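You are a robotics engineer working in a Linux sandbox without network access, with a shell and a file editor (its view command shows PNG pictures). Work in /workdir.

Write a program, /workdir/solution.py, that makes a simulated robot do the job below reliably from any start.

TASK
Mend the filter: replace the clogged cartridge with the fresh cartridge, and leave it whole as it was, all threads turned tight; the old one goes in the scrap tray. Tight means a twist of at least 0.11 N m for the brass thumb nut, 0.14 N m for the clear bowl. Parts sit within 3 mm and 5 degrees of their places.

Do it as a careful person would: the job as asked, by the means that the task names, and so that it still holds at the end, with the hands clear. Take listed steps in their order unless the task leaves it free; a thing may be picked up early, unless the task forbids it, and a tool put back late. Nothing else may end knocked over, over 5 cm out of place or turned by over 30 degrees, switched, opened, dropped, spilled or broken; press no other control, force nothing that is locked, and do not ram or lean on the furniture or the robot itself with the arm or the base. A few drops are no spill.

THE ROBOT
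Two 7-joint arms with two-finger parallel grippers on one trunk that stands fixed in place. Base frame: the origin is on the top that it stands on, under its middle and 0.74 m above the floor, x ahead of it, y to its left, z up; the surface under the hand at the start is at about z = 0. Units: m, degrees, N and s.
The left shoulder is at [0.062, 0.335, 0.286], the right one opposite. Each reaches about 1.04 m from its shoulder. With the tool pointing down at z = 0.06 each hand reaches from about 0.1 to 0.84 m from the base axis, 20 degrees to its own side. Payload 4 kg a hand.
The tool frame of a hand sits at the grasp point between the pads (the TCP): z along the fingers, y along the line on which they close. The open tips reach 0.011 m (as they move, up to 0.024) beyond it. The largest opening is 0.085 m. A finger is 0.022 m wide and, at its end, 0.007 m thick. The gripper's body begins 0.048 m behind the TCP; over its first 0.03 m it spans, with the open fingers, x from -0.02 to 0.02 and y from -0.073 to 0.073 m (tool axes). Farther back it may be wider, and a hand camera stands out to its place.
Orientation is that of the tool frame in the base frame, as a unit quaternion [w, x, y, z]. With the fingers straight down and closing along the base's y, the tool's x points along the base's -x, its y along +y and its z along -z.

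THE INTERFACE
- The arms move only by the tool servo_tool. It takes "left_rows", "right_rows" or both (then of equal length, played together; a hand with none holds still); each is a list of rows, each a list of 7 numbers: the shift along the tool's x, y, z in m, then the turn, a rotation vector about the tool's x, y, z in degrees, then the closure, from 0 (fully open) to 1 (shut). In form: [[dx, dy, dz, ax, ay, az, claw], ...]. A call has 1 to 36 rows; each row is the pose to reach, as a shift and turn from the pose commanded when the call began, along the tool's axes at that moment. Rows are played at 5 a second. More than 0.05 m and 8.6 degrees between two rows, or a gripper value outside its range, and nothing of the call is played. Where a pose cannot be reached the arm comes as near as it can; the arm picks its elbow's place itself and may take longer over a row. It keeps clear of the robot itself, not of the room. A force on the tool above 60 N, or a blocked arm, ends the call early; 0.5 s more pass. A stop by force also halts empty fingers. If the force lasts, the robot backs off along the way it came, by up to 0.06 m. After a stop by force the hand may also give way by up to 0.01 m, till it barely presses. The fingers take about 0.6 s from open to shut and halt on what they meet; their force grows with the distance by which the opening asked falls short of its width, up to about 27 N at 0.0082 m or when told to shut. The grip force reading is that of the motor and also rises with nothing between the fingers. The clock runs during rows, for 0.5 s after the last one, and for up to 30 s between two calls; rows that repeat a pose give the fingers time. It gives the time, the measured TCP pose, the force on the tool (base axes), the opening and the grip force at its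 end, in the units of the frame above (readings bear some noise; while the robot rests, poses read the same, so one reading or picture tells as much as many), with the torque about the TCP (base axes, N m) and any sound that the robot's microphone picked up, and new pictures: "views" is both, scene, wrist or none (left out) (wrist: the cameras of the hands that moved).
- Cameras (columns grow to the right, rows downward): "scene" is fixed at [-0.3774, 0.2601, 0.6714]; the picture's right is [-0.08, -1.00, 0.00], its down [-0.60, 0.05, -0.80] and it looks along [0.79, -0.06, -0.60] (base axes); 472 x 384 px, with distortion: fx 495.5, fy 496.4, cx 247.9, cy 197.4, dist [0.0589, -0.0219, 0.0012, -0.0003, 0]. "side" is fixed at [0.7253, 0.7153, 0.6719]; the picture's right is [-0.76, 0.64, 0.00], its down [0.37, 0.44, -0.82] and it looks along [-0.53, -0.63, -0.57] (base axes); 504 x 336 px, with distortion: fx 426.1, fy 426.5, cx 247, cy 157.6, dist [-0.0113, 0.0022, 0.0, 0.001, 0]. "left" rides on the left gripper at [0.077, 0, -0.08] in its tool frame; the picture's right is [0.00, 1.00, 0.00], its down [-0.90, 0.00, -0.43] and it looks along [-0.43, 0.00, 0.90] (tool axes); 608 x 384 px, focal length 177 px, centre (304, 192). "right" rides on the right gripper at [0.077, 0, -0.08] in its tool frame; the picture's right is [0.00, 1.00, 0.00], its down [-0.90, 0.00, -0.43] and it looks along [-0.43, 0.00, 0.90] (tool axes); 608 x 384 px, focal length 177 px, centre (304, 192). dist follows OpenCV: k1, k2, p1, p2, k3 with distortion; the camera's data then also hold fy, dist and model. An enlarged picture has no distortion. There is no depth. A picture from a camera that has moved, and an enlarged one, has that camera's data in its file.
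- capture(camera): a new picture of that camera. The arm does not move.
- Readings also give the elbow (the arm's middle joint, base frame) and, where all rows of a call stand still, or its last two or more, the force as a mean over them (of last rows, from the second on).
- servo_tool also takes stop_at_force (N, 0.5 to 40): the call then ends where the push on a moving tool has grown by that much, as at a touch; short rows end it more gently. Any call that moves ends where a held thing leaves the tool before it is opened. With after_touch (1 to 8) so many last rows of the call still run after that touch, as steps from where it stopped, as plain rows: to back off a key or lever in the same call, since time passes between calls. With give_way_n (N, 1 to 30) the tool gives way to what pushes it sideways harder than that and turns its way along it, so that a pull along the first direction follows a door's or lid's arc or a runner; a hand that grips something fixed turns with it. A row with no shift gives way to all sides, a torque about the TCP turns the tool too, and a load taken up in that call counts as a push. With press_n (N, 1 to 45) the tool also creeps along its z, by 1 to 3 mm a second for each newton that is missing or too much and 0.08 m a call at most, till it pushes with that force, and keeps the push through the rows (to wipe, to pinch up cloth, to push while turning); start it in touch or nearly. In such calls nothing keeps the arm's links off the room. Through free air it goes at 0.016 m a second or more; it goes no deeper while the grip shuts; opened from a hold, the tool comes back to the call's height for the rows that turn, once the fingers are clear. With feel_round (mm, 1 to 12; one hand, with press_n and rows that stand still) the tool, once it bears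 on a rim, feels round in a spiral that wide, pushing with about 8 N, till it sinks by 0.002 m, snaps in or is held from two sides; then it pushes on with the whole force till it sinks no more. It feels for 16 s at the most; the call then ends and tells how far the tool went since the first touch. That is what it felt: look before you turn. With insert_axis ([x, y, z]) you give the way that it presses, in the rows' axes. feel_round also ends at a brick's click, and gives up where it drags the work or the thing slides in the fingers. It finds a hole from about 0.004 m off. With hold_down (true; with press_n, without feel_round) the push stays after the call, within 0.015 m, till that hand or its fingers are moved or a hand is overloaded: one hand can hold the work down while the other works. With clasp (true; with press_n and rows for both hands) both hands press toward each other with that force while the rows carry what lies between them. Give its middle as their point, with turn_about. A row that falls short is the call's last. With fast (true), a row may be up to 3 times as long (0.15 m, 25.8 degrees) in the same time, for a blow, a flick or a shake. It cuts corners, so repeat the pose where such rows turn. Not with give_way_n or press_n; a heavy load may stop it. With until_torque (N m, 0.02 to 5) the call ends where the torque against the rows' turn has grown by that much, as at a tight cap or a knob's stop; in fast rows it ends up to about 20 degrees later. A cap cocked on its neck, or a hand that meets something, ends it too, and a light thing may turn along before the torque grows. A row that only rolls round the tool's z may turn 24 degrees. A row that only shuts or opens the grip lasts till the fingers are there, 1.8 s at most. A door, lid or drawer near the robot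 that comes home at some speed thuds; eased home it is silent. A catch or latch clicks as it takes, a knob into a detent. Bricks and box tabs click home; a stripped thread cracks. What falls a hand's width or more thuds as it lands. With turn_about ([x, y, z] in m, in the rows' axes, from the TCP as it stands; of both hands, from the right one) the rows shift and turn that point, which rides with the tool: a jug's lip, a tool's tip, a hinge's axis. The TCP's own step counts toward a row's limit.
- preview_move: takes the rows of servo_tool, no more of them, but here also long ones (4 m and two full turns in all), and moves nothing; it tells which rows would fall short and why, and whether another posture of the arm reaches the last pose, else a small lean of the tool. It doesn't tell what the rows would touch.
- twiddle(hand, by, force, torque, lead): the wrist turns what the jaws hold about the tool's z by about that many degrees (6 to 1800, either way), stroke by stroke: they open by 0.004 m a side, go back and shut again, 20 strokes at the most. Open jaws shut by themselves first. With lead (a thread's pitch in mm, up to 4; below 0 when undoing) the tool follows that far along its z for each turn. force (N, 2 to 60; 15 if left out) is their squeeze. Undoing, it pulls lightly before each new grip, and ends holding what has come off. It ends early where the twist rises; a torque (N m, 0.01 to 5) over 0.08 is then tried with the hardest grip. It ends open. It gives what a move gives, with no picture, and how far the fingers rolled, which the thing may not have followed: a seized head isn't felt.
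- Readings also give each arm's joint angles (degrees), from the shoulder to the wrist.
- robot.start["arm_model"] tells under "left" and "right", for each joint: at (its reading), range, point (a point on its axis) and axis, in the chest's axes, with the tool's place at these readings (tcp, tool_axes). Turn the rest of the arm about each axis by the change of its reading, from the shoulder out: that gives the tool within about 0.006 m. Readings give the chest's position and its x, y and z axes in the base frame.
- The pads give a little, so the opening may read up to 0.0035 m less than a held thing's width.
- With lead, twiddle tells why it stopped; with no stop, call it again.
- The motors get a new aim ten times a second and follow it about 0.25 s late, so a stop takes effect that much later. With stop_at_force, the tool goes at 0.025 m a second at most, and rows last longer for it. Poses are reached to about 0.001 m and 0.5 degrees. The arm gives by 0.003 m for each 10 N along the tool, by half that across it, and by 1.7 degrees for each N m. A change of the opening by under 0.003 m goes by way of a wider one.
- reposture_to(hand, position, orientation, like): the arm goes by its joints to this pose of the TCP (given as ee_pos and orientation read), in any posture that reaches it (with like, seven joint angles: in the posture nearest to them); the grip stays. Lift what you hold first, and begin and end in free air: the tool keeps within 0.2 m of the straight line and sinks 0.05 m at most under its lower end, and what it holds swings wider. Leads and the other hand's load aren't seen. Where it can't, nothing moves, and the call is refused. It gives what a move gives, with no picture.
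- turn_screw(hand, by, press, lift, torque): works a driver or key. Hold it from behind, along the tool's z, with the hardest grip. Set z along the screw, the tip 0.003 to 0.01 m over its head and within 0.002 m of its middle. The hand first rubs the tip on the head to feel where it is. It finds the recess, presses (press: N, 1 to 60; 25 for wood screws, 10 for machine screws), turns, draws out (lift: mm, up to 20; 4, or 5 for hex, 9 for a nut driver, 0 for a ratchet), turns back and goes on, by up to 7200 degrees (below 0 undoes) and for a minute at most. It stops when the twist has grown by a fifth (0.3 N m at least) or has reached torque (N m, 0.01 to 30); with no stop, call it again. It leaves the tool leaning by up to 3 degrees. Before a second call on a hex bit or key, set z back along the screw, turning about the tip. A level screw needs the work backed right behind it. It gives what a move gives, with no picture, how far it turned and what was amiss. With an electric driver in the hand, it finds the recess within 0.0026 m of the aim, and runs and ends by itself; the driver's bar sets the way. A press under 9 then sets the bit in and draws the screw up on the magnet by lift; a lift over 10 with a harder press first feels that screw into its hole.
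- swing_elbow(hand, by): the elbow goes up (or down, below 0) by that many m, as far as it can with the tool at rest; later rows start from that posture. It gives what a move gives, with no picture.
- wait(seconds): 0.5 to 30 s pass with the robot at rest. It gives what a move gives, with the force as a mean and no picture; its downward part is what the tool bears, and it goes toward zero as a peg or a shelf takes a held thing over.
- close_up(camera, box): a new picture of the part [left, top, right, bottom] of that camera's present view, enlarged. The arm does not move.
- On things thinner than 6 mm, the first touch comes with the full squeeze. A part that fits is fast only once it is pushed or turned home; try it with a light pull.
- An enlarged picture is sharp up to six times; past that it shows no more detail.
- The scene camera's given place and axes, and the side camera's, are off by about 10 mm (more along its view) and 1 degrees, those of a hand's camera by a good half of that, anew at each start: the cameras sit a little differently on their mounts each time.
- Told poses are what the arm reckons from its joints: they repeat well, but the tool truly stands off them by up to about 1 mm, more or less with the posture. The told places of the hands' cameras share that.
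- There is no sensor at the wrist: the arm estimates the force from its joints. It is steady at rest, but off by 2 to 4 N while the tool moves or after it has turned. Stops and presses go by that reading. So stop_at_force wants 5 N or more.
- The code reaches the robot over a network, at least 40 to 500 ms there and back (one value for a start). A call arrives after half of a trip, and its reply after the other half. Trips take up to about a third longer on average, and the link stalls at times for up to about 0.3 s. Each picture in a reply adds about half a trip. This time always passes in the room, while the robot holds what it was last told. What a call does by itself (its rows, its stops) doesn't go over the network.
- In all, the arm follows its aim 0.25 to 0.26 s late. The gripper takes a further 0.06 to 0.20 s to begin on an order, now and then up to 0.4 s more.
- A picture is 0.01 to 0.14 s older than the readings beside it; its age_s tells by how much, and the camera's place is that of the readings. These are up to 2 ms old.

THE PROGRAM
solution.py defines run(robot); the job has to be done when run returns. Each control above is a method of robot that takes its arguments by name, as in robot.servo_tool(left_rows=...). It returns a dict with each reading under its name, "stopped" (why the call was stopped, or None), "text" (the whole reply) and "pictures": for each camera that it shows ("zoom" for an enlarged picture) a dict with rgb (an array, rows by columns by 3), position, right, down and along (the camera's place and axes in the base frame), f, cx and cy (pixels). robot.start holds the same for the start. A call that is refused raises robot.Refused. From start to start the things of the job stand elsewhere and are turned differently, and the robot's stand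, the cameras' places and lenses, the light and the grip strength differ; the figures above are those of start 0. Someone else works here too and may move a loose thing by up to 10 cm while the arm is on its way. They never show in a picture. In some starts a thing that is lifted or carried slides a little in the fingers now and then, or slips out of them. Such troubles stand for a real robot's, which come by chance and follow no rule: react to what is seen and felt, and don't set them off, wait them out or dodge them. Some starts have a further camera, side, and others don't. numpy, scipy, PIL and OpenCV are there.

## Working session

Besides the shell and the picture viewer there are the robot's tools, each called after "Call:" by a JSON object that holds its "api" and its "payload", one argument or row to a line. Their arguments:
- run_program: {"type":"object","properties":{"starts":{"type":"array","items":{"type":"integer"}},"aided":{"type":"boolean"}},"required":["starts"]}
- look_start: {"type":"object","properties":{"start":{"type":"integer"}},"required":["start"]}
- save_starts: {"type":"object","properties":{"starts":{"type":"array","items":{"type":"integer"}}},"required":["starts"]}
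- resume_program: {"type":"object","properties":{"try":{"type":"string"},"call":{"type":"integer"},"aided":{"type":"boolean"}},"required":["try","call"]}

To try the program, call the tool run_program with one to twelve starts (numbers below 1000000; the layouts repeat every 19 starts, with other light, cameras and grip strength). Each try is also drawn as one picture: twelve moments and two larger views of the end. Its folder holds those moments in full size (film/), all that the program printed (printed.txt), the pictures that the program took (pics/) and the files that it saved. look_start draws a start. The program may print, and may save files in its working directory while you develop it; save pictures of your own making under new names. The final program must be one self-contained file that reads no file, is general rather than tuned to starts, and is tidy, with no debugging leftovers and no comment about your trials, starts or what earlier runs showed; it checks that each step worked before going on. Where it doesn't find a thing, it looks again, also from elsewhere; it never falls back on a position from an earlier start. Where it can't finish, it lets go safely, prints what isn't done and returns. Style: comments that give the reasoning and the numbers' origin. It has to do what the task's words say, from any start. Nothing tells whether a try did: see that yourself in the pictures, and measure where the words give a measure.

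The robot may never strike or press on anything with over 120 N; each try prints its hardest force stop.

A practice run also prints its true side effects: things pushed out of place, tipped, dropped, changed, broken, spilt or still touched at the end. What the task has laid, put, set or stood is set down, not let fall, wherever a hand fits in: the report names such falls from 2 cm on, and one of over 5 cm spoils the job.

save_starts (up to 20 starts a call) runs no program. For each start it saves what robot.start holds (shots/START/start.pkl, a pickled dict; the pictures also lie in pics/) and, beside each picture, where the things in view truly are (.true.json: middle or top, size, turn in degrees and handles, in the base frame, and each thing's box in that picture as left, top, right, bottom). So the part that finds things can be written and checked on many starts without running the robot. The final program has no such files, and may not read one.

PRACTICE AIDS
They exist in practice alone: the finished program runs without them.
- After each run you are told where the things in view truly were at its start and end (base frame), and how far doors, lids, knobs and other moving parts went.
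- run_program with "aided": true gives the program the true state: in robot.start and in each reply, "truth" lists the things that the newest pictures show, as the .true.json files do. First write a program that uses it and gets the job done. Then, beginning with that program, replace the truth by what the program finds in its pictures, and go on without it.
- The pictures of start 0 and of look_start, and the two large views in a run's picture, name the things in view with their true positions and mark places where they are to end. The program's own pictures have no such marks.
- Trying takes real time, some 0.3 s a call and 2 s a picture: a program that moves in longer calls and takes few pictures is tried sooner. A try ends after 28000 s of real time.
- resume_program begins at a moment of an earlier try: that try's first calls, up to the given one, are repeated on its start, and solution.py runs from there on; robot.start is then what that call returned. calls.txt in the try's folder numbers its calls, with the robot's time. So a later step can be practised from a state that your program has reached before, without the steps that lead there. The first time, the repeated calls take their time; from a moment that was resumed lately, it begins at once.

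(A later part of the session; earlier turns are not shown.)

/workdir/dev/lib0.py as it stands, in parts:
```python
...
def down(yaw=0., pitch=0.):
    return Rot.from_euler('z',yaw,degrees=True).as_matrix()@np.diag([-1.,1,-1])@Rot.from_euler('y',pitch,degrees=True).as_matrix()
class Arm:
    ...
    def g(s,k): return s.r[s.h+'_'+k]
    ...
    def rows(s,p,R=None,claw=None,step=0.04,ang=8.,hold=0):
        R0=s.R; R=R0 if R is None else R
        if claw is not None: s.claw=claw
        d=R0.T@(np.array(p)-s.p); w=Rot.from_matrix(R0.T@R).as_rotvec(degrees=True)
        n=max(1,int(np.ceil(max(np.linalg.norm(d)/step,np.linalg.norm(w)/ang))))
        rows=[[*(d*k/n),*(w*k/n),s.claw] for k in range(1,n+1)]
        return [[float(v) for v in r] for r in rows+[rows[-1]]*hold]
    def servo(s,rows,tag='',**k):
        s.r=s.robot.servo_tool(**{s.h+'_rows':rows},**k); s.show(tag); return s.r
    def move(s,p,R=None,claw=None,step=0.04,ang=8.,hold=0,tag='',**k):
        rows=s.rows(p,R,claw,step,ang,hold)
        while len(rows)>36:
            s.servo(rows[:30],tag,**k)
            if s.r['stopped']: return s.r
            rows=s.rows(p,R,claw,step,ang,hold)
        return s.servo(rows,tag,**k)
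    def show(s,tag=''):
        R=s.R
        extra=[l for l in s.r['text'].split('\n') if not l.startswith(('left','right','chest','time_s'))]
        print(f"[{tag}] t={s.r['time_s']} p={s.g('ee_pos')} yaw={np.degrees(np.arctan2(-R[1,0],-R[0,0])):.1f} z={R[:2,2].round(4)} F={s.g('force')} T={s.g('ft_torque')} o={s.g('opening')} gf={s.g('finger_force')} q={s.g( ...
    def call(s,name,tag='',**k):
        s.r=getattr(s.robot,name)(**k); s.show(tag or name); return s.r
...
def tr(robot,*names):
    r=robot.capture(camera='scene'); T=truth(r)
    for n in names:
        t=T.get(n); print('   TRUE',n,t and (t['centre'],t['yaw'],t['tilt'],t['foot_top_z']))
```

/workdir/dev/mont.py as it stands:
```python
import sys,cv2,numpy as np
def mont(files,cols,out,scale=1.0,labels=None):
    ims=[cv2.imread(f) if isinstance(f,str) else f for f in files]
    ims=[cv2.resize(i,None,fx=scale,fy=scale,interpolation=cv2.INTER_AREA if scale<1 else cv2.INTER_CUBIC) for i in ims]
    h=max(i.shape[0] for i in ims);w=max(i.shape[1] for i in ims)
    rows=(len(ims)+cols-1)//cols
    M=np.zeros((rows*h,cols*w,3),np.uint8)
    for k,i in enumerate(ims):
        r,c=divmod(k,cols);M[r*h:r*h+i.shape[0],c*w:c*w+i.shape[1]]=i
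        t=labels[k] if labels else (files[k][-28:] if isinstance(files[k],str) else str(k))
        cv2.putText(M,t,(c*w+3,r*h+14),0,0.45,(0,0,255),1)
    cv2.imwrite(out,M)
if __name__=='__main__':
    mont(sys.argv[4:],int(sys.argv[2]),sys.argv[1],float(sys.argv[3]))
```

```bash
cd /workdir && ls runs; d=$(ls -d runs/* | tail -1); cut -c1-330 $d/printed.txt; python3 dev/mont.py /tmp/a.png 3 1 $(ls $d/pics/*zoom*.png  $d/pics/*right*.png | grep -v /000_)
```

```text
002_start0
003_start0
004_start0
[lift] t=89.9 p=[0.223, 0.0741, 0.2] yaw=90.4 z=[-0.      0.0085] F=[-3.5, -1.9, -2.4] T=[-0.04, -0.57, -0.44] o=0.0516 gf=26.0 q=[26.6, 41.6, -70.0, 96.8, 41.3, 71.3, 164.3] stop=None 
   TRUE clear bowl ([0.223, 0.075, 0.172], -45.0, 0, [0.132, 0.213])
[] t=94.3 p=[0.2233, 0.0739, 0.2001] yaw=-45.0 z=[ 0.0018 -0.0008] F=[0.9, -0.4, 1.3] T=[0.14, 0.27, 0.17] o=0.0516 gf=26.7 q=[44.1, 27.7, -34.8, 96.8, 17.8, 61.2, 50.4] stop=None 
[] t=95.8 p=[0.2194, -0.0806, 0.1993] yaw=-44.9 z=[-0.0055  0.0023] F=[1.4, 1.4, 1.7] T=[-0.14, 0.57, 0.18] o=0.0516 gf=26.1 q=[22.6, 9.7, -38.7, 120.6, 7.3, 52.0, 69.8] stop=None 
[] t=97.2 p=[0.2207, -0.0797, 0.0853] yaw=-44.9 z=[0.0026 0.0011] F=[0.5, -0.5, 2.3] T=[0.34, 0.2, 0.25] o=0.0516 gf=26.1 q=[35.1, 25.0, -28.5, 130.9, 25.1, 28.9, 51.6] stop=None 
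[setdown] t=99.3 p=[0.2206, -0.0796, 0.0752] yaw=-44.9 z=[ 0.0018 -0.0008] F=[0.6, -0.5, 1.4] T=[-0.05, 0.25, -0.01] o=0.0516 gf=26.4 q=[36.5, 26.5, -26.9, 131.5, 26.8, 26.9, 50.1] stop=stopped in row 7 (right hand): the force on the tool changed by as much as was asked; the commanded pose now lies on the row's line, as far alon
   TRUE clear bowl ([0.222, -0.079, 0.044], -180.0, 0, [0.003, 0.085])
[] t=101.2 p=[0.2206, -0.0796, 0.0752] yaw=-44.9 z=[ 0.0018 -0.0008] F=[0.5, 0.2, 0.1] T=[-0.18, 0.19, 0.02] o=0.0852 gf=0.1 q=[36.5, 26.5, -26.9, 131.5, 26.8, 26.9, 50.1] stop=None 
[] t=102.4 p=[0.2195, -0.0795, 0.1702] yaw=-44.9 z=[0.0071 0.0014] F=[-0.6, 0.4, -2.3] T=[-0.09, 0.04, -0.04] o=0.0852 gf=0.1 q=[24.4, 13.4, -38.9, 123.8, 12.1, 46.1, 64.2] stop=None 
   TRUE clear bowl ([0.22, -0.082, 0.042], -180.0, 4, [0.0, 0.085])
[] t=104.9 p=[0.2242, 0.0737, 0.1691] yaw=-45.0 z=[-0.0078 -0.0032] F=[-0.2, 0.4, 0.4] T=[-0.09, 0.06, 0.0] o=0.0512 gf=0.1 q=[43.7, 30.6, -35.1, 99.4, 19.9, 56.7, 48.8] stop=None 
[] t=105.7 p=[0.2228, 0.0732, 0.1406] yaw=-45.0 z=[ 0.0003 -0.0045] F=[0.0, 0.8, 2.3] T=[-0.23, 0.2, 0.14] o=0.0512 gf=0.0 q=[45.3, 32.8, -33.5, 101.9, 22.3, 52.3, 46.5] stop=None 
[] t=108.2 p=[0.2235, 0.075, 0.1224] yaw=-45.0 z=[0.0004 0.0063] F=[2.4, -1.7, 1.2] T=[0.18, 0.44, 0.14] o=0.0512 gf=0.1 q=[45.9, 34.3, -32.5, 103.5, 23.7, 48.8, 45.4] stop=None 
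[] t=110.2 p=[0.2232, 0.0733, 0.1222] yaw=-45.0 z=[ 0.0003 -0.0045] F=[-0.2, -4.4, 1.9] T=[0.16, 0.13, 0.04] o=0.026 gf=25.9 q=[46.1, 34.4, -32.5, 103.2, 23.6, 49.5, 45.3] stop=None 
[twiddle] t=150.0 p=[0.2226, 0.0737, 0.1235] yaw=-45.0 z=[-0.0052 -0.0022] F=[0.4, 0.6, -1.0] T=[-0.16, 0.22, 0.05] o=0.0388 gf=0.1 q=[45.4, 34.5, -33.3, 103.0, 23.8, 49.8, 45.3] stop=None fingers rolled: -360.0 | strokes: 4
   TRUE brass thumb nut ([0.223, 0.074, 0.107], -136.0, 0, [0.099, 0.115])
[twiddle] t=191.4 p=[0.2228, 0.0735, 0.1248] yaw=-44.8 z=[-0.0082  0.0012] F=[1.6, -0.2, 0.0] T=[-0.01, 0.4, 0.02] o=0.0388 gf=0.1 q=[44.8, 34.4, -33.8, 103.1, 23.6, 49.8, 45.7] stop=None fingers rolled: -360.0 | strokes: 4
   TRUE brass thumb nut ([0.223, 0.074, 0.108], -136.0, 0, [0.1, 0.116])
[twiddle] t=232.5 p=[0.2226, 0.0735, 0.1261] yaw=-45.0 z=[-0.0108  0.0001] F=[1.9, 0.9, -1.1] T=[-0.3, 0.36, 0.14] o=0.0388 gf=0.1 q=[44.5, 34.4, -34.1, 103.0, 23.6, 50.0, 45.6] stop=None fingers rolled: -360.0 | strokes: 4
   TRUE brass thumb nut ([0.223, 0.074, 0.109], -137.0, 0, [0.101, 0.117])
[twiddle] t=273.3 p=[0.2231, 0.0735, 0.1273] yaw=-45.0 z=[-0.0115 -0.0017] F=[1.0, 0.0, -1.0] T=[-0.05, 0.32, 0.18] o=0.0388 gf=0.0 q=[44.4, 34.5, -34.3, 102.6, 23.5, 50.7, 45.7] stop=None fingers rolled: -360.0 | strokes: 4
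   TRUE brass thumb nut ([0.223, 0.074, 0.11], -138.0, 0, [0.102, 0.118])
[twiddle] t=314.1 p=[0.223, 0.0734, 0.1289] yaw=-44.9 z=[-0.012 -0.008] F=[0.6, 0.3, -0.6] T=[-0.09, 0.2, -0.02] o=0.0388 gf=0.0 q=[44.5, 34.5, -34.3, 102.2, 23.4, 51.3, 45.9] stop=None fingers rolled: -360.0 | strokes: 4
   TRUE brass thumb nut ([0.223, 0.074, 0.111], -140.0, 0, [0.103, 0.119])
[twiddle] t=355.5 p=[0.2231, 0.0733, 0.1303] yaw=-45.2 z=[-0.0168 -0.0039] F=[0.0, -1.3, 0.7] T=[0.1, 0.11, 0.09] o=0.0396 gf=0.0 q=[44.3, 34.2, -34.3, 102.3, 22.9, 51.2, 46.1] stop=None fingers rolled: -360.0 | strokes: 4
   TRUE brass thumb nut ([0.223, 0.074, 0.112], -147.0, 0, [0.104, 0.12])
[twiddle] t=364.8 p=[0.2231, 0.0736, 0.1355] yaw=105.0 z=[-0.0149 -0.0062] F=[-5.2, -0.6, -6.5] T=[-0.46, -0.83, -0.57] o=0.0252 gf=26.5 q=[27.0, 51.3, -71.7, 101.1, 51.7, 68.8, 170.8] stop=it has come off its thread and is still held fingers rolled: -150.0 | strokes: 2 | stopped: it has come off its thread and is still held
   TRUE brass thumb nut ([0.223, 0.074, 0.117], 3.0, 2, [0.109, 0.125])
```

View /tmp/a.png

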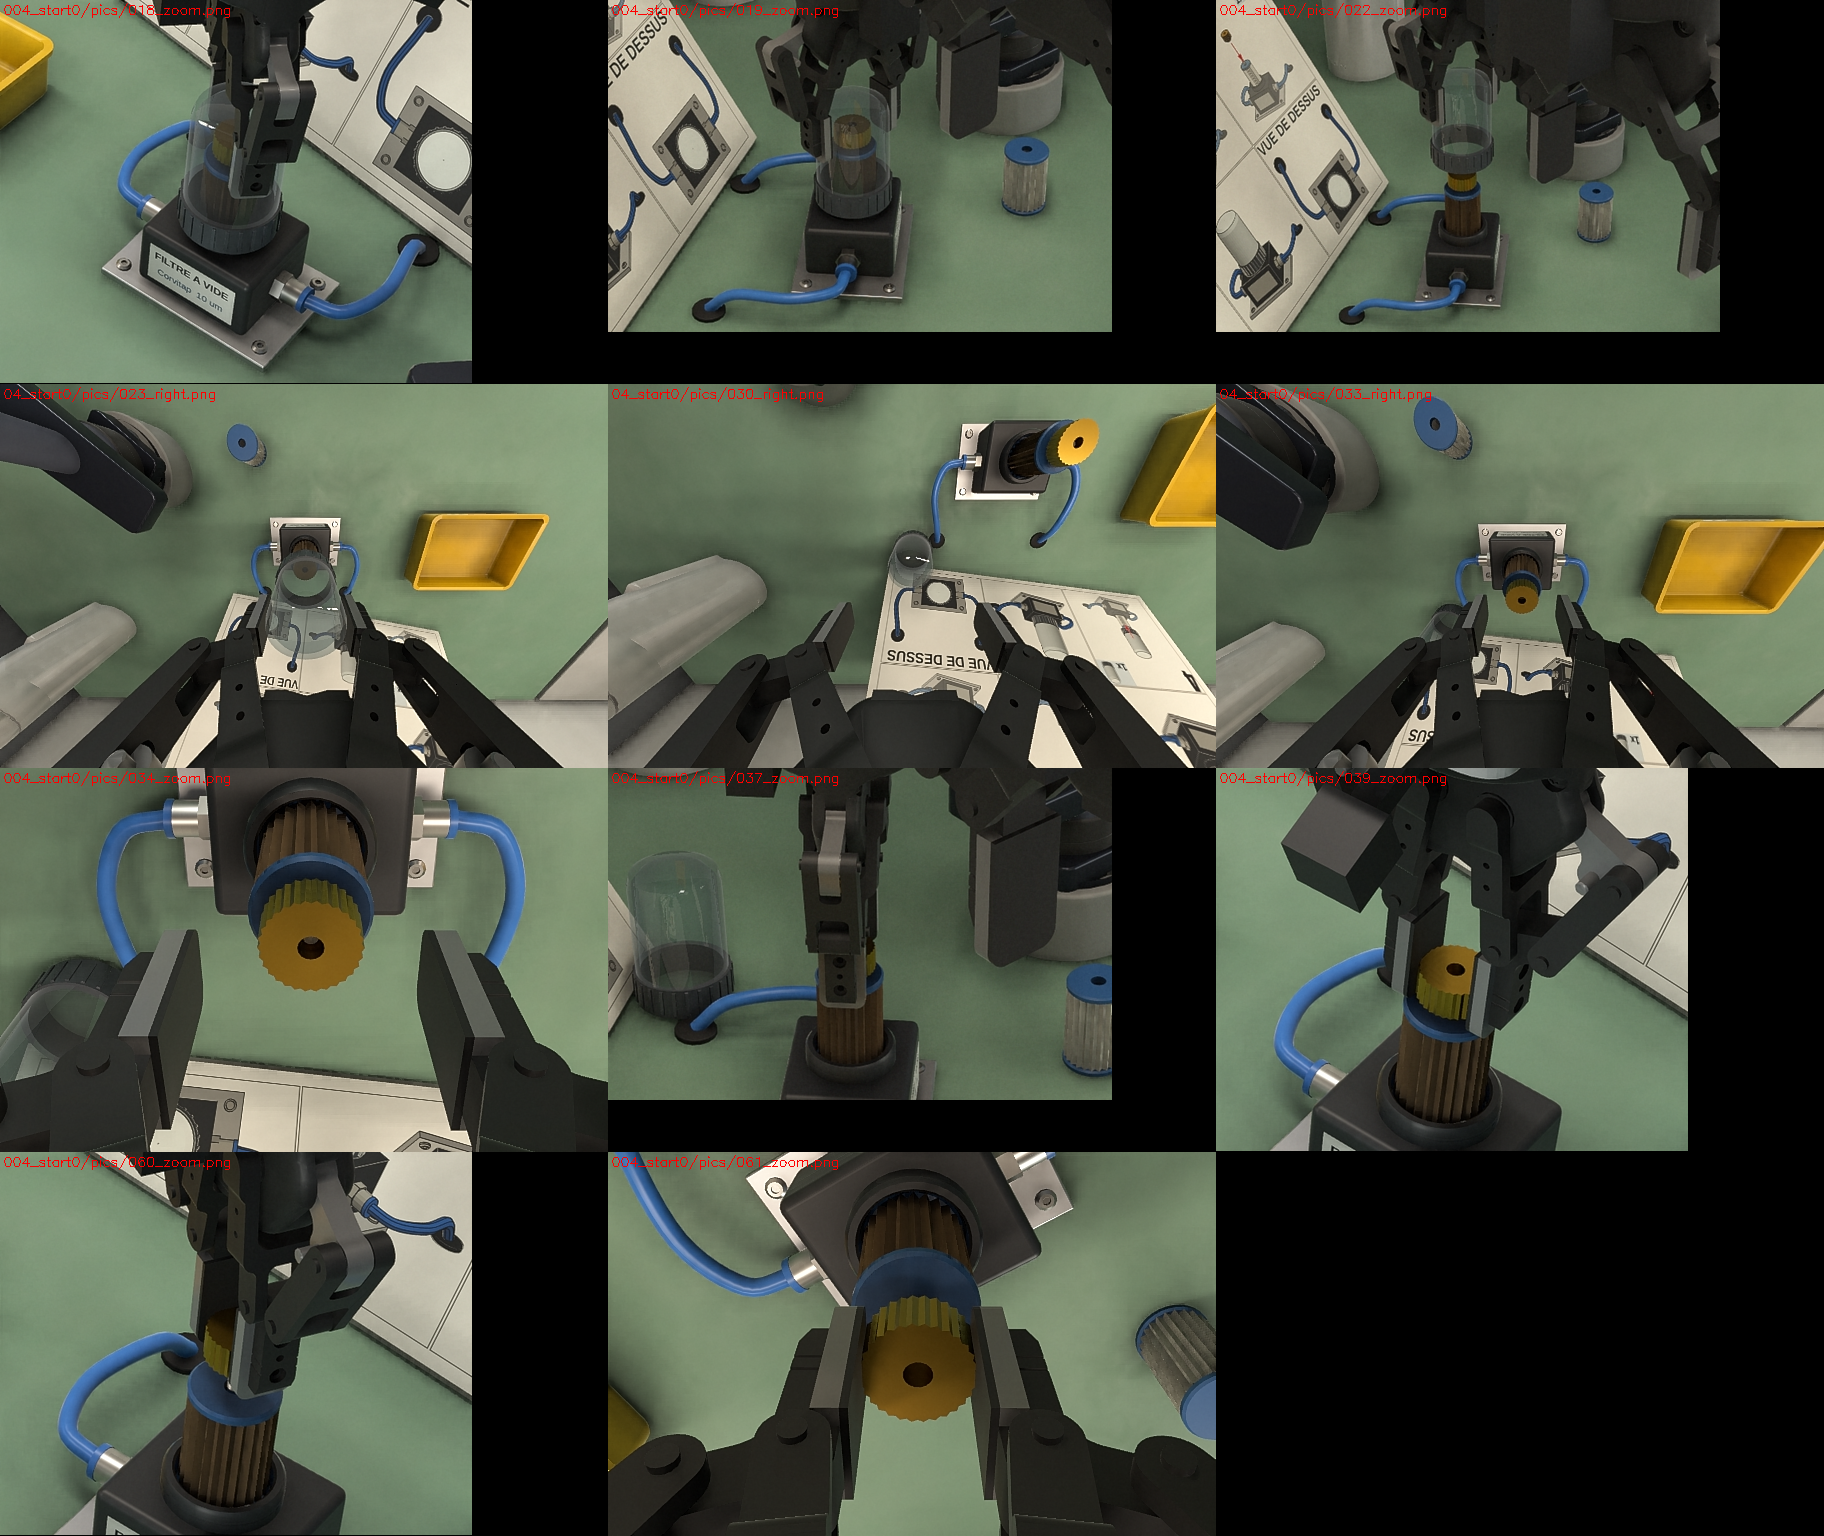

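```bash
cd /workdir && tail -3 runs/004_start0/calls.txt; python3 - <<'E'
import re
s=open('dev/lib0.py').read()
s=s.replace(""" q={s.g('joint angles')} stop={s.r['stopped']}", ' | '.join(extra)[:600])""",""" q7={s.g('joint angles')[6]} mF={s.r.get(s.h+'_mean force')}", ' | '.join(extra)[:400])""")
open('dev/lib0.py','w').write(s)
E
cat dev/lib0.py > solution.py; cat >> solution.py <<'E'
def run(robot):
    a=Arm(robot,'right'); a.claw=1
    c=np.array([0.223,0.074])
    a.move([c[0],c[1],0.17],step=0.01,tag='lift')
    a.move([c[0],c[1],0.17],down(0))
    n=[0.20,0.20]
    a.move([*n,0.17],down(0))
    a.move([*n,0.04],down(0))
    a.move([*n,0.015],down(0),step=0.002,stop_at_force=6,tag='setdown')
    tr(robot,'brass thumb nut')
    a.move(a.p,claw=0.4,hold=2)
    a.move([*n,0.17],down(0))
    a.move([*c,0.17],down(0))
    a.move([*c,0.098],down(0),step=0.02)
    a.move([*c,0.098],down(0),claw=1,tag='grip old')
    robot.close_up(camera='right',box=[244,160,364,280])
    a.move([*c,0.18],down(0),step=0.01,tag='lift')
    robot.close_up(camera='scene',box=[290,225,370,305])
    t=[0.395,0.26]
    a.move([*t,0.18],down(0))
    a.move([*t,0.07],down(0))
    a.move([*t,0.045],down(0),step=0.002,stop_at_force=6,tag='setdown')
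    a.move(a.p,claw=0.4,hold=2)
    a.move([*t,0.18],down(0))
    a.move([*c,0.18],down(0))
    a.move([*c,0.135],down(0),step=0.02)
    robot.close_up(camera='right',box=[254,160,354,240])
    a.move([*c,0.18],down(0))
    f=[0.086,0.113]
    for y in (0,45,90,135,180,-45,-90,-135):
        print(y,robot.preview_move(right_rows=[a.rows([*f,0.18],down(y))[-1],a.rows([*f,0.052],down(y))[-1]])['text'])
    print(robot.preview_move(right_rows=[a.rows([*f,0.18],down(y))[-1],a.rows([*f,0.052],down(y))[-1]]))
    print(robot.preview_move(right_rows=[a.rows([.2,-.18,0.18],down(0))[-1],a.rows([.2,-.18,0.052],down(0))[-1]]))
E
```

```text
46 364.9 s capture
47 365.1 s close_up
48 365.4 s close_up
```

Call:
{"api": "resume_program", "payload": {
  "try": "004_start0",
  "call": 48,
  "aided": true
}}

```text
start 0: the program ran to its end; ended at 412 s after 33 calls; force stops 0; side effects: none; picture: runs/005_start0/film.png
truly, at the start (base frame, m): fresh cartridge middle [0.086, 0.113, 0.026], turned -34.0 degrees; brass thumb nut middle [0.223, 0.074, 0.106], turned -135.0 degrees; clear bowl middle [0.223, 0.074, 0.087], turned -135.0 degrees; clogged cartridge middle [0.223, 0.074, 0.072], turned -135.0 degrees; scrap tray top [0.407, 0.244, 0.004], turned -135.0 degrees; leaflet middle [0.424, -0.057, 0.133], turned -148.0 degrees; scrap tray middle [0.407, 0.244, 0.02], turned -135.0 degrees
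truly, at the end (base frame, m): fresh cartridge middle [0.086, 0.113, 0.026], turned -34.0 degrees; brass thumb nut middle [0.201, 0.201, 0.008], turned 83.0 degrees; clear bowl middle [0.22, -0.081, 0.042], turned 180.0 degrees; clogged cartridge middle [0.395, 0.261, 0.03], turned -135.0 degrees; scrap tray top [0.407, 0.244, 0.004], turned -135.0 degrees; leaflet middle [0.438, -0.07, 0.133], turned -143.0 degrees; scrap tray middle [0.407, 0.244, 0.02], turned -135.0 degrees
n reach': '', 'truth': [{'name': 'fresh cartridge', 'centre': [0.086, 0.113, 0.026], 'size': [0.034, 0.034, 0.052], 'yaw': -34.0, 'tilt': 0, 'foot_top_z': [0.0, 0.052]}, {'name': 'brass thumb nut', 'centre': [0.201, 0.201, 0.008], 'size': [0.026, 0.026, 0.016], 'yaw': 83.0, 'tilt': 0, 'foot_top_z': [0.0, 0.016]}, {'name': 'clear bowl', 'centre': [0.22, -0.081, 0.042], 'size': [0.055, 0.055, 0.081], 'yaw': 180.0, 'tilt': 4, 'foot_top_z': [0.0, 0.085]}, {'name': 'clogged cartridge', 'centre': [0.395, 0.261, 0.03], 'size': [0.034, 0.034, 0.052], 'yaw': -135.0, 'tilt': 0, 'foot_top_z': [0.004, 0.056]}, {'name': 'scrap tray', 'top': [0.407, 0.244, 0.004], 'size': [0.134, 0.094], 'yaw': -135.0}, {'name': 'leaflet', 'centre': [0.438, -0.07, 0.133], 'size': [0.42, 0.193, 0.265], 'yaw': -143.0, 'tilt': 0, 'foot_top_z': [0.0, 0.265]}, {'name': 'scrap tray', 'centre': [0.407, 0.244, 0.02], 'size': [0.15, 0.11, 0.04], 'yaw': -135.0, 'tilt': 0, 'foot_top_z': [0.0, 0.04]}], 'pictures': {}}
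{'stopped': None, 'text': 'right hand would fall short: row 2 (row 2: joint 4 at its end (1 is at the shoulder); short by 0.039 m and 0.0 degrees; no clear posture reaches the last pose from here; it does with the tool turned by [-15.0, 0.0, 0.0] degrees about the base axes)', 'right hand would fall short': 'row 2 (row 2: joint 4 at its end (1 is at the shoulder); short by 0.039 m and 0.0 degrees; no clear posture reaches the last pose from here; it does with the tool turned by [-15.0, 0.0, 0.0] degrees about the base axes)', 'truth': [{'name': 'fresh cartridge', 'centre': [0.086, 0.113, 0.026], 'size': [0.034, 0.034, 0.052], 'yaw': -34.0, 'tilt': 0, 'foot_top_z': [0.0, 0.052]}, {'name': 'brass thumb nut', 'centre': [0.201, 0.201, 0.008], 'size': [0.026, 0.026, 0.016], 'yaw': 83.0, 'tilt': 0, 'foot_top_z': [0.0, 0.016]}, {'name': 'clear bowl', 'centre': [0.22, -0.081, 0.042], 'size': [0.055, 0.055, 0.081], 'yaw': 180.0, 'tilt': 4, 'foot_top_z': [0.0, 0.085]}, {'name': 'clogged cartridge', 'centre': [0.395, 0.261, 0.03], 'size': [0.034, 0.034, 0.052], 'yaw': -135.0, 'tilt': 0, 'foot_top_z': [0.004, 0.056]}, {'name': 'scrap tray', 'top': [0.407, 0.244, 0.004], 'size': [0.134, 0.094], 'yaw': -135.0}, {'name': 'leaflet', 'centre': [0.438, -0.07, 0.133], 'size': [0.42, 0.193, 0.265], 'yaw': -143.0, 'tilt': 0, 'foot_top_z': [0.0, 0.265]}, {'name': 'scrap tray', 'centre': [0.407, 0.244, 0.02], 'size': [0.15, 0.11, 0.04], 'yaw': -135.0, 'tilt': 0, 'foot_top_z': [0.0, 0.04]}], 'pictures': {}}
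```

```bash
cd /workdir && d=$(ls -d runs/* | tail -1); cut -c1-900 $d/printed.txt | grep -v '^\[\]'; tail -1 $d/calls.txt; python3 dev/mont.py /tmp/a.png 3 1 $(ls $d/pics/*zoom*.png  | tail -3)
```

```text
[lift] t=377.5 p=[0.2233, 0.0733, 0.1697] yaw=105.1 z=[-0.0114 -0.0215] F=[-2.4, -2.9, -6.9] T=[-0.23, -0.62, -0.65] o=0.0256 gf=26.3 q7=171.1 mF=None 
[setdown] t=386.2 p=[0.2002, 0.2002, 0.0279] yaw=-0.1 z=[ 0.004 -0.002] F=[1.6, -3.2, 1.4] T=[0.48, 0.2, -0.09] o=0.0256 gf=27.1 q7=74.5 mF=None stopped in row 8 (right hand): the force on the tool changed by as much as was asked; the commanded pose now lies on the row's line, as far along as the tool got
   TRUE brass thumb nut ([0.201, 0.2, 0.008], 83.0, 1, [0.0, 0.016])
[grip old] t=393.8 p=[0.2225, 0.0739, 0.0986] yaw=0.1 z=[ 0.004 -0.006] F=[0.2, -1.4, -2.0] T=[0.17, 0.03, -0.08] o=0.0328 gf=27.2 q7=78.2 mF=None 
[lift] t=396.5 p=[0.2232, 0.0739, 0.1793] yaw=0.1 z=[-0.004 -0.004] F=[1.2, -1.3, -4.1] T=[0.24, 0.11, -0.24] o=0.0328 gf=26.6 q7=84.6 mF=None 
[setdown] t=403.0 p=[0.3954, 0.2604, 0.0573] yaw=0.2 z=[0. 0.] F=[-1.9, 0.0, 0.0] T=[0.04, -0.25, -0.02] o=0.0328 gf=26.8 q7=104.1 mF=None stopped in row 11 (right hand): the force on the tool changed by as much as was asked; the commanded pose now lies on the row's line, as far along as the tool got
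0 every row is in reach
45 every row is in reach
90 every row is in reach
135 every row is in reach
180 right hand would fall short: row 1, 2 (row 1: joint 6, 7 at its end (1 is at the shoulder); short by 0.027 m and 35.0 degrees; another posture of the arm reaches the last pose)
-45 every row is in reach
-90 every row is in reach
-135 every row is in reach
{'stopped': None, 'text': 'every row is in reach', 'every row is in reach': '', 'truth': [{'name': 'fresh cartridge', 'centre': [0.086, 0.113, 0.026], 'size': [0.034, 0.034, 0.052], 'yaw': -34.0, 'tilt': 0, 'foot_top_z': [0.0, 0.052]}, {'name': 'brass thumb nut', 'centre': [0.201, 0.201, 0.008], 'size': [0.026, 0.026, 0.016], 'yaw': 83.0, 'tilt': 0, 'foot_top_z': [0.0, 0.016]}, {'name': 'clear bowl', 'centre': [0.22, -0.081, 0.042], 'size': [0.055, 0.055, 0.081], 'yaw': 180.0, 'tilt': 4, 'foot_top_z': [0.0, 0.085]}, {'name': 'clogged cartridge', 'centre': [0.395, 0.261, 0.03], 'size': [0.034, 0.034, 0.052], 'yaw': -135.0, 'tilt': 0, 'foot_top_z': [0.004, 0.056]}, {'name': 'scrap tray', 'top': [0.407, 0.244, 0.004], 'size': [0.134, 0.094], 'yaw': -135.0}, {'name': 'leaflet', 'centre': [0.438, -0.07, 0.133], 'size': [0.42, 0.193, 0.265], 'yaw': -143.0, 'tilt': 0, 'foot_top_z': [0.0, 0.265]
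{'stopped': None, 'text': 'right hand would fall short: row 2 (row 2: joint 4 at its end (1 is at the shoulder); short by 0.039 m and 0.0 degrees; no clear posture reaches the last pose from here; it does with the tool turned by [-15.0, 0.0, 0.0] degrees about the base axes)', 'right hand would fall short': 'row 2 (row 2: joint 4 at its end (1 is at the shoulder); short by 0.039 m and 0.0 degrees; no clear posture reaches the last pose from here; it does with the tool turned by [-15.0, 0.0, 0.0] degrees about the base axes)', 'truth': [{'name': 'fresh cartridge', 'centre': [0.086, 0.113, 0.026], 'size': [0.034, 0.034, 0.052], 'yaw': -34.0, 'tilt': 0, 'foot_top_z': [0.0, 0.052]}, {'name': 'brass thumb nut', 'centre': [0.201, 0.201, 0.008], 'size': [0.026, 0.026, 0.016], 'yaw': 83.0, 'tilt': 0, 'foot_top_z': [0.0, 0.016]}, {'name': 'clear bowl', 'centre': [0.22, -0.081, 0.042], 'size': [0.
81 411.9 s preview_move
```

View /tmp/a.png

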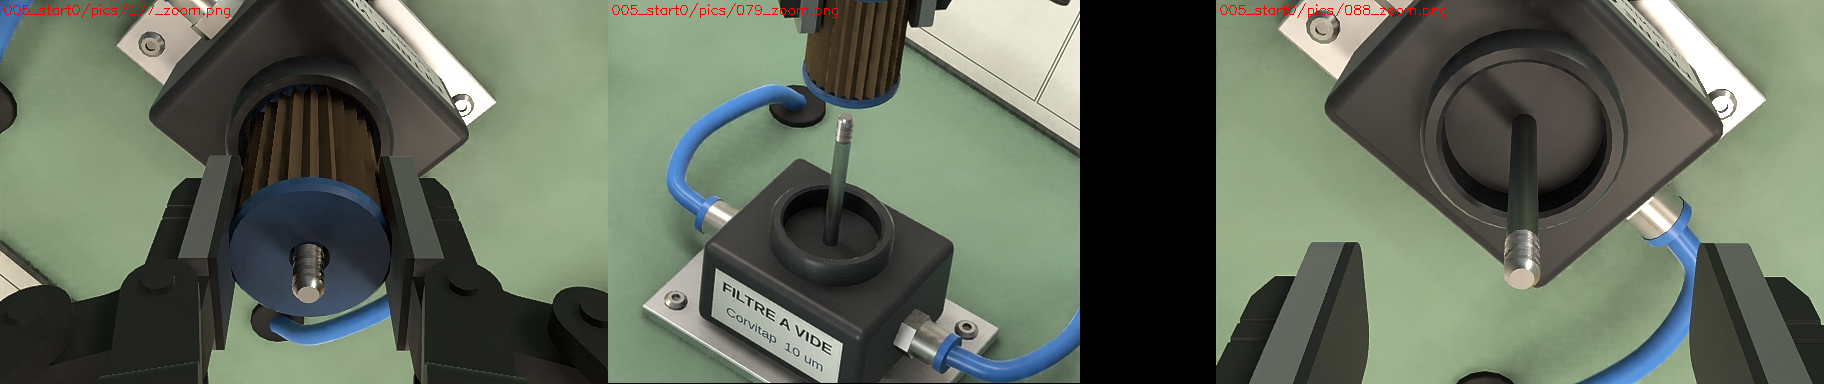

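```bash
cd /workdir && cat dev/lib0.py > solution.py; cat >> solution.py <<'E'
def run(robot):
    robot.start=robot.wait(seconds=0.5)
    a=Arm(robot,'right'); a.claw=0.3
    c=np.array([0.223,0.074]); f=[0.086,0.113]; n=[0.201,0.201]
    a.move([*f,0.18],down(-90))
    a.move([*f,0.052],down(-90),step=0.02)
    a.move([*f,0.052],down(-90),claw=1,tag='grip')
    a.move([*f,0.18],down(-90))
    a.move([*c,0.18],down(-45))
    a.move([*c,0.170],down(-45))
    robot.close_up(camera='right',box=[224,150,384,280])
    tr(robot,'fresh cartridge')
    a.move([*c,0.093],down(-45),step=0.003,stop_at_force=8,tag='insert')
    tr(robot,'fresh cartridge')
    a.move(a.p,claw=0.4,hold=2)
    a.move([*c,0.17],down(-45))
    a.move([*n,0.17],down(-45))
    a.move([*n,0.026],down(-45),step=0.02)
    a.move([*n,0.026],down(-45),claw=1,tag='grip')
    a.move([*n,0.16],down(-45))
    a.move([*c,0.16],down(-45))
    a.move([*c,0.142],down(-45))
    robot.close_up(camera='right',box=[244,160,364,280])
    tr(robot,'brass thumb nut')
    a.move([*c,0.120],down(-45),step=0.001,stop_at_force=6,tag='seat')
    tr(robot,'brass thumb nut')
    for k in range(10):
        r=a.call('twiddle',hand='right',by=360,lead=1.0,force=25,torque=0.16)
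        tr(robot,'brass thumb nut')
        if r['stopped']: break
    robot.close_up(camera='right',box=[244,160,364,280])
    print(' '*2500)
E
```

```text
(no output)
```

Call:
{"api": "resume_program", "payload": {
  "try": "005_start0",
  "call": 71,
  "aided": true
}}

```text
start 0: the program ran to its end; ended at 669 s after 38 calls; force stops 0; side effects: none; picture: runs/006_start0/film.png
truly, at the start (base frame, m): fresh cartridge middle [0.086, 0.113, 0.026], turned -34.0 degrees; brass thumb nut middle [0.223, 0.074, 0.106], turned -135.0 degrees; clear bowl middle [0.223, 0.074, 0.087], turned -135.0 degrees; clogged cartridge middle [0.223, 0.074, 0.072], turned -135.0 degrees; scrap tray top [0.407, 0.244, 0.004], turned -135.0 degrees; leaflet middle [0.424, -0.057, 0.133], turned -148.0 degrees; scrap tray middle [0.407, 0.244, 0.02], turned -135.0 degrees
truly, at the end (base frame, m): fresh cartridge middle [0.223, 0.075, 0.072], turned 10.0 degrees; brass thumb nut middle [0.223, 0.074, 0.106], turned 172.0 degrees; clear bowl middle [0.22, -0.081, 0.042], turned 180.0 degrees; clogged cartridge middle [0.395, 0.261, 0.03], turned -135.0 degrees; scrap tray top [0.407, 0.244, 0.004], turned -135.0 degrees; leaflet middle [0.438, -0.07, 0.133], turned -143.0 degrees; scrap tray middle [0.407, 0.244, 0.02], turned -135.0 degrees
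```

```bash
cd /workdir && d=$(ls -d runs/* | tail -1); cut -c1-400 $d/printed.txt | grep -v '^\[\]'; tail -1 $d/calls.txt; python3 dev/mont.py /tmp/a.png 3 1 $(ls $d/pics/*zoom*.png  | tail -3)
```

```text
[grip] t=418.4 p=[0.087, 0.1134, 0.0519] yaw=-90.0 z=[ 0.0014 -0.0014] F=[1.8, -1.4, 2.5] T=[0.54, 0.41, 0.35] o=0.034 gf=26.9 q7=-16.7 mF=None 
   TRUE fresh cartridge ([0.224, 0.075, 0.145], 11.0, 0, [0.119, 0.171])
[insert] t=429.4 p=[0.2226, 0.0745, 0.0978] yaw=-45.2 z=[0.0026 0.0011] F=[1.0, 0.6, -0.4] T=[-0.15, 0.21, 0.11] o=0.034 gf=26.8 q7=41.1 mF=None stopped in row 26 (right hand): the force on the tool changed by as much as was asked; the commanded pose now lies on the row's line, as far along as the tool got
   TRUE fresh cartridge ([0.223, 0.075, 0.072], 11.0, 0, [0.046, 0.098])
[grip] t=437.3 p=[0.2016, 0.2009, 0.0263] yaw=-44.6 z=[-0.0022  0.0052] F=[0.5, 1.4, -2.2] T=[-0.14, 0.09, -0.06] o=0.0256 gf=26.9 q7=37.3 mF=None 
   TRUE brass thumb nut ([0.224, 0.074, 0.124], 88.0, 1, [0.115, 0.132])
[seat] t=444.4 p=[0.2227, 0.0743, 0.1334] yaw=-45.0 z=[ 0.0011 -0.0026] F=[-0.6, 0.4, -1.1] T=[-0.03, -0.03, -0.07] o=0.0252 gf=26.6 q7=44.0 mF=None stopped in row 11 (right hand): the force on the tool changed by as much as was asked; the commanded pose now lies on the row's line, as far along as the tool got
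   TRUE brass thumb nut ([0.223, 0.074, 0.116], 88.0, 1, [0.108, 0.124])
[twiddle] t=467.3 p=[0.223, 0.073, 0.133] yaw=134.7 z=[ 0.0011 -0.0026] F=[1.9, 0.2, 1.4] T=[0.14, 0.36, 0.25] o=0.0384 gf=0.0 q7=-106.1 mF=[2.15, 0.07, 1.38] fingers rolled: 360.0 | strokes: 3
   TRUE brass thumb nut ([0.223, 0.074, 0.112], 88.0, 0, [0.104, 0.12])
[twiddle] t=499.9 p=[0.2227, 0.0732, 0.1324] yaw=135.0 z=[-0.0071 -0.0014] F=[2.5, 1.7, 1.4] T=[-0.1, 0.55, 0.28] o=0.0384 gf=0.0 q7=-105.9 mF=[2.32, 1.89, 1.6] fingers rolled: 360.0 | strokes: 3
   TRUE brass thumb nut ([0.223, 0.074, 0.111], 89.0, 0, [0.103, 0.119])
[twiddle] t=532.5 p=[0.2225, 0.0735, 0.1312] yaw=134.8 z=[-0.0083 -0.0095] F=[3.0, 1.3, 2.5] T=[-0.06, 0.51, 0.21] o=0.0384 gf=0.0 q7=-106.2 mF=[2.92, 1.31, 1.91] fingers rolled: 360.0 | strokes: 3
   TRUE brass thumb nut ([0.223, 0.074, 0.11], 90.0, 0, [0.102, 0.118])
[twiddle] t=565.1 p=[0.2227, 0.0737, 0.1293] yaw=135.0 z=[-0.0157 -0.0065] F=[4.5, 2.2, 1.4] T=[-0.21, 0.82, 0.19] o=0.0384 gf=0.1 q7=-105.9 mF=[3.76, 1.9, 1.49] fingers rolled: 360.0 | strokes: 3
   TRUE brass thumb nut ([0.223, 0.074, 0.109], 90.0, 0, [0.101, 0.117])
[twiddle] t=598.0 p=[0.2232, 0.0731, 0.1285] yaw=135.1 z=[-0.0157 -0.0065] F=[3.1, 1.2, 0.9] T=[-0.14, 0.61, 0.25] o=0.0384 gf=0.1 q7=-105.4 mF=[3.0, 0.97, 0.7] fingers rolled: 360.0 | strokes: 3
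   TRUE brass thumb nut ([0.223, 0.074, 0.108], 90.0, 0, [0.1, 0.116])
[twiddle] t=630.3 p=[0.223, 0.0735, 0.1275] yaw=135.0 z=[-0.0198 -0.0113] F=[2.4, 2.2, 1.3] T=[-0.17, 0.57, 0.23] o=0.0384 gf=0.1 q7=-105.5 mF=[2.36, 1.66, 1.23] fingers rolled: 360.0 | strokes: 3
   TRUE brass thumb nut ([0.223, 0.074, 0.107], 90.0, 0, [0.099, 0.115])
[twiddle] t=668.2 p=[0.2234, 0.0739, 0.1271] yaw=-143.2 z=[-0.0177 -0.0101] F=[0.7, 2.6, 2.3] T=[-0.29, 0.27, 0.3] o=0.0384 gf=0.1 q7=-37.3 mF=[0.62, 2.79, 2.12] fingers rolled: 272.0 | strokes: 4 | stopped: the twist at the wrist rose to the torque asked for
   TRUE brass thumb nut ([0.223, 0.074, 0.106], 172.0, 0, [0.098, 0.114])
                                                                                                                                                                                                                                                                                                                                                                                                                
109 668.6 s close_up
```

View /tmp/a.png

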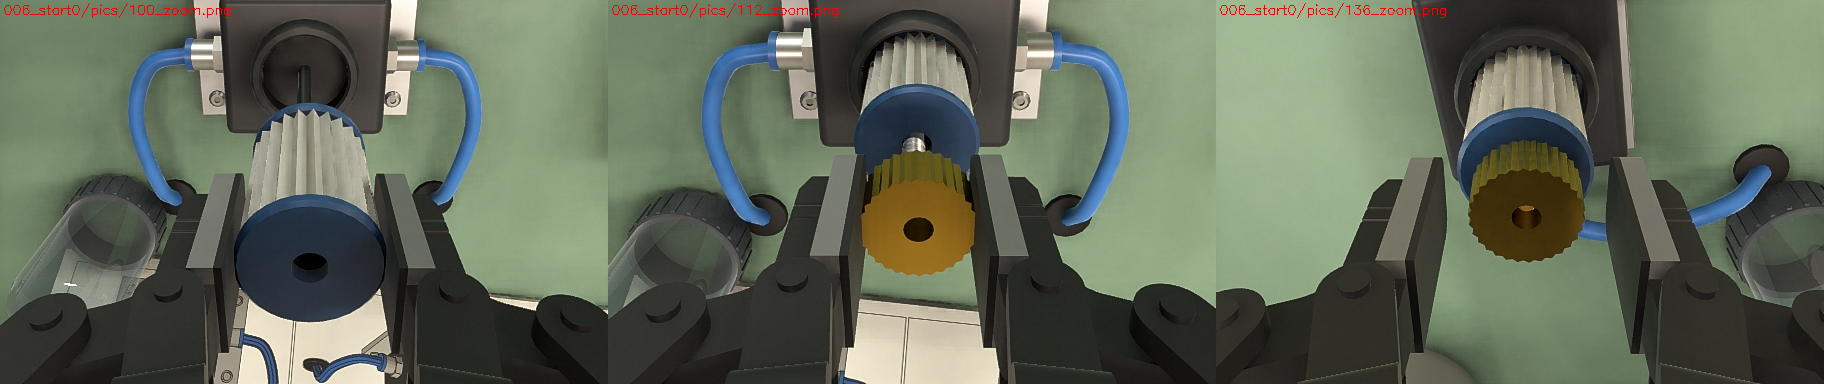

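```bash
cd /workdir && cat >> dev/lib0.py <<'E'
def mt(robot,h,n=8):
    v=np.array([robot.wait(seconds=0.5)[h+'_ft_torque'] for _ in range(n)])
    return round(v[:,2].mean(),3),round(v[:,2].std(),3)
E
cat dev/lib0.py > solution.py; cat >> solution.py <<'E'
def run(robot):
    robot.start=robot.wait(seconds=0.5)
    a=Arm(robot,'right'); a.claw=0.55
    print('open',mt(robot,'right'))
    a.servo([[0,0,0,0,0,0,1]])
    print('shut',mt(robot,'right'))
    a.servo([[0,0,-k*10/360e3,0,0,-10*k,1] for k in range(1,16)],tag='back')
    print('back',mt(robot,'right')); tr(robot,'brass thumb nut')
    for k in range(26):
        r=robot.servo_tool(right_rows=[[0,0,j*5/360e3,0,0,5*j,1] for j in range(1,4)])
        print(k,r['right_joint angles'][6],mt(robot,'right',6),[l for l in r['text'].split('\n') if not l.startswith(('left','right','chest','time'))],end=''); tr(robot,'brass thumb nut')
    a.servo([[0,0,0,0,0,0,0.55]])
    print('open',mt(robot,'right')); tr(robot,'brass thumb nut')
    print(' '*2500)
E
```

```text
(no output)
```

Call:
{"api": "resume_program", "payload": {
  "try": "006_start0",
  "call": 109,
  "aided": true
}}

```text
start 0: the program ran to its end; ended at 743 s after 246 calls; force stops 0; side effects: none; picture: runs/007_start0/film.png
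truly, at the start (base frame, m): fresh cartridge middle [0.086, 0.113, 0.026], turned -34.0 degrees; brass thumb nut middle [0.223, 0.074, 0.106], turned -135.0 degrees; clear bowl middle [0.223, 0.074, 0.087], turned -135.0 degrees; clogged cartridge middle [0.223, 0.074, 0.072], turned -135.0 degrees; scrap tray top [0.407, 0.244, 0.004], turned -135.0 degrees; leaflet middle [0.424, -0.057, 0.133], turned -148.0 degrees; scrap tray middle [0.407, 0.244, 0.02], turned -135.0 degrees
truly, at the end (base frame, m): fresh cartridge middle [0.223, 0.075, 0.072], turned 10.0 degrees; brass thumb nut middle [0.429, 0.116, 0.008], turned -78.0 degrees; clear bowl middle [0.22, -0.081, 0.042], turned 180.0 degrees; clogged cartridge middle [0.403, 0.266, 0.03], turned -132.0 degrees; scrap tray top [0.421, 0.256, 0.004], turned -128.0 degrees; leaflet middle [0.438, -0.07, 0.133], turned -143.0 degrees; scrap tray middle [0.421, 0.256, 0.02], turned -128.0 degrees
```

```bash
cd /workdir && d=$(ls -d runs/* | tail -1); cut -c1-400 $d/printed.txt | grep -v '^\[\]' | sed 's/np.float64//g; s/  */ /g'
```

```text
open ((0.202), (0.012))
shut ((0.195), (0.013))
[back] t=506.4 p=[0.224, 0.0739, 0.1332] yaw=25.3 z=[ 0.0024 -0.0015] F=[-4.8, 1.0, -2.6] T=[-0.47, -0.83, -0.46] o=0.0 gf=21.8 q7=101.3 mF=None 
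back ((-0.345), (0.039))
 TRUE brass thumb nut ([0.429, 0.116, 0.008], -78.0, 180, [0.0, 0.016])
0 88.8 ((-0.277), (0.014)) [] TRUE brass thumb nut ([0.429, 0.116, 0.008], -78.0, 180, [0.0, 0.016])
1 76.4 ((-0.21), (0.01)) [] TRUE brass thumb nut ([0.429, 0.116, 0.008], -78.0, 180, [0.0, 0.016])
2 64.3 ((-0.198), (0.007)) [] TRUE brass thumb nut ([0.429, 0.116, 0.008], -78.0, 180, [0.0, 0.016])
3 51.5 ((-0.017), (0.011)) [] TRUE brass thumb nut ([0.429, 0.116, 0.008], -78.0, 180, [0.0, 0.016])
4 39.5 ((0.068), (0.013)) [] TRUE brass thumb nut ([0.429, 0.116, 0.008], -78.0, 180, [0.0, 0.016])
5 27.4 ((0.057), (0.024)) [] TRUE brass thumb nut ([0.429, 0.116, 0.008], -78.0, 180, [0.0, 0.016])
6 15.1 ((0.177), (0.011)) [] TRUE brass thumb nut ([0.429, 0.116, 0.008], -78.0, 180, [0.0, 0.016])
7 2.5 ((0.17), (0.021)) [] TRUE brass thumb nut ([0.429, 0.116, 0.008], -78.0, 180, [0.0, 0.016])
8 -10.0 ((0.117), (0.015)) [] TRUE brass thumb nut ([0.429, 0.116, 0.008], -78.0, 180, [0.0, 0.016])
9 -22.1 ((0.242), (0.02)) [] TRUE brass thumb nut ([0.429, 0.116, 0.008], -78.0, 180, [0.0, 0.016])
10 -34.9 ((0.245), (0.021)) [] TRUE brass thumb nut ([0.429, 0.116, 0.008], -78.0, 180, [0.0, 0.016])
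11 -47.6 ((0.238), (0.019)) [] TRUE brass thumb nut ([0.429, 0.116, 0.008], -78.0, 180, [0.0, 0.016])
12 -59.8 ((0.237), (0.018)) [] TRUE brass thumb nut ([0.429, 0.116, 0.008], -78.0, 180, [0.0, 0.016])
13 -72.2 ((0.333), (0.007)) [] TRUE brass thumb nut ([0.429, 0.116, 0.008], -78.0, 180, [0.0, 0.016])
14 -84.8 ((0.263), (0.014)) [] TRUE brass thumb nut ([0.429, 0.116, 0.008], -78.0, 180, [0.0, 0.016])
15 -98.0 ((0.315), (0.025)) [] TRUE brass thumb nut ([0.429, 0.116, 0.008], -78.0, 180, [0.0, 0.016])
16 -110.3 ((0.238), (0.02)) [] TRUE brass thumb nut ([0.429, 0.116, 0.008], -78.0, 180, [0.0, 0.016])
17 -122.7 ((0.243), (0.022)) [] TRUE brass thumb nut ([0.429, 0.116, 0.008], -78.0, 180, [0.0, 0.016])
18 -135.4 ((0.172), (0.06)) [] TRUE brass thumb nut ([0.429, 0.116, 0.008], -78.0, 180, [0.0, 0.016])
19 -148.0 ((0.053), (0.019)) [] TRUE brass thumb nut ([0.429, 0.116, 0.008], -78.0, 180, [0.0, 0.016])
20 -160.2 ((0.012), (0.023)) [] TRUE brass thumb nut ([0.429, 0.116, 0.008], -78.0, 180, [0.0, 0.016])
21 -167.8 ((0.0), (0.021)) [] TRUE brass thumb nut ([0.429, 0.116, 0.008], -78.0, 180, [0.0, 0.016])
22 -173.1 ((-0.052), (0.012)) [] TRUE brass thumb nut ([0.429, 0.116, 0.008], -78.0, 180, [0.0, 0.016])
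23 -175.4 ((0.03), (0.008)) [] TRUE brass thumb nut ([0.429, 0.116, 0.008], -78.0, 180, [0.0, 0.016])
24 -175.4 ((0.008), (0.017)) [] TRUE brass thumb nut ([0.429, 0.116, 0.008], -78.0, 180, [0.0, 0.016])
25 -175.4 ((-0.018), (0.024)) [] TRUE brass thumb nut ([0.429, 0.116, 0.008], -78.0, 180, [0.0, 0.016])
open ((-0.032), (0.037))
 TRUE brass thumb nut ([0.429, 0.116, 0.008], -78.0, 180, [0.0, 0.016])
 
```

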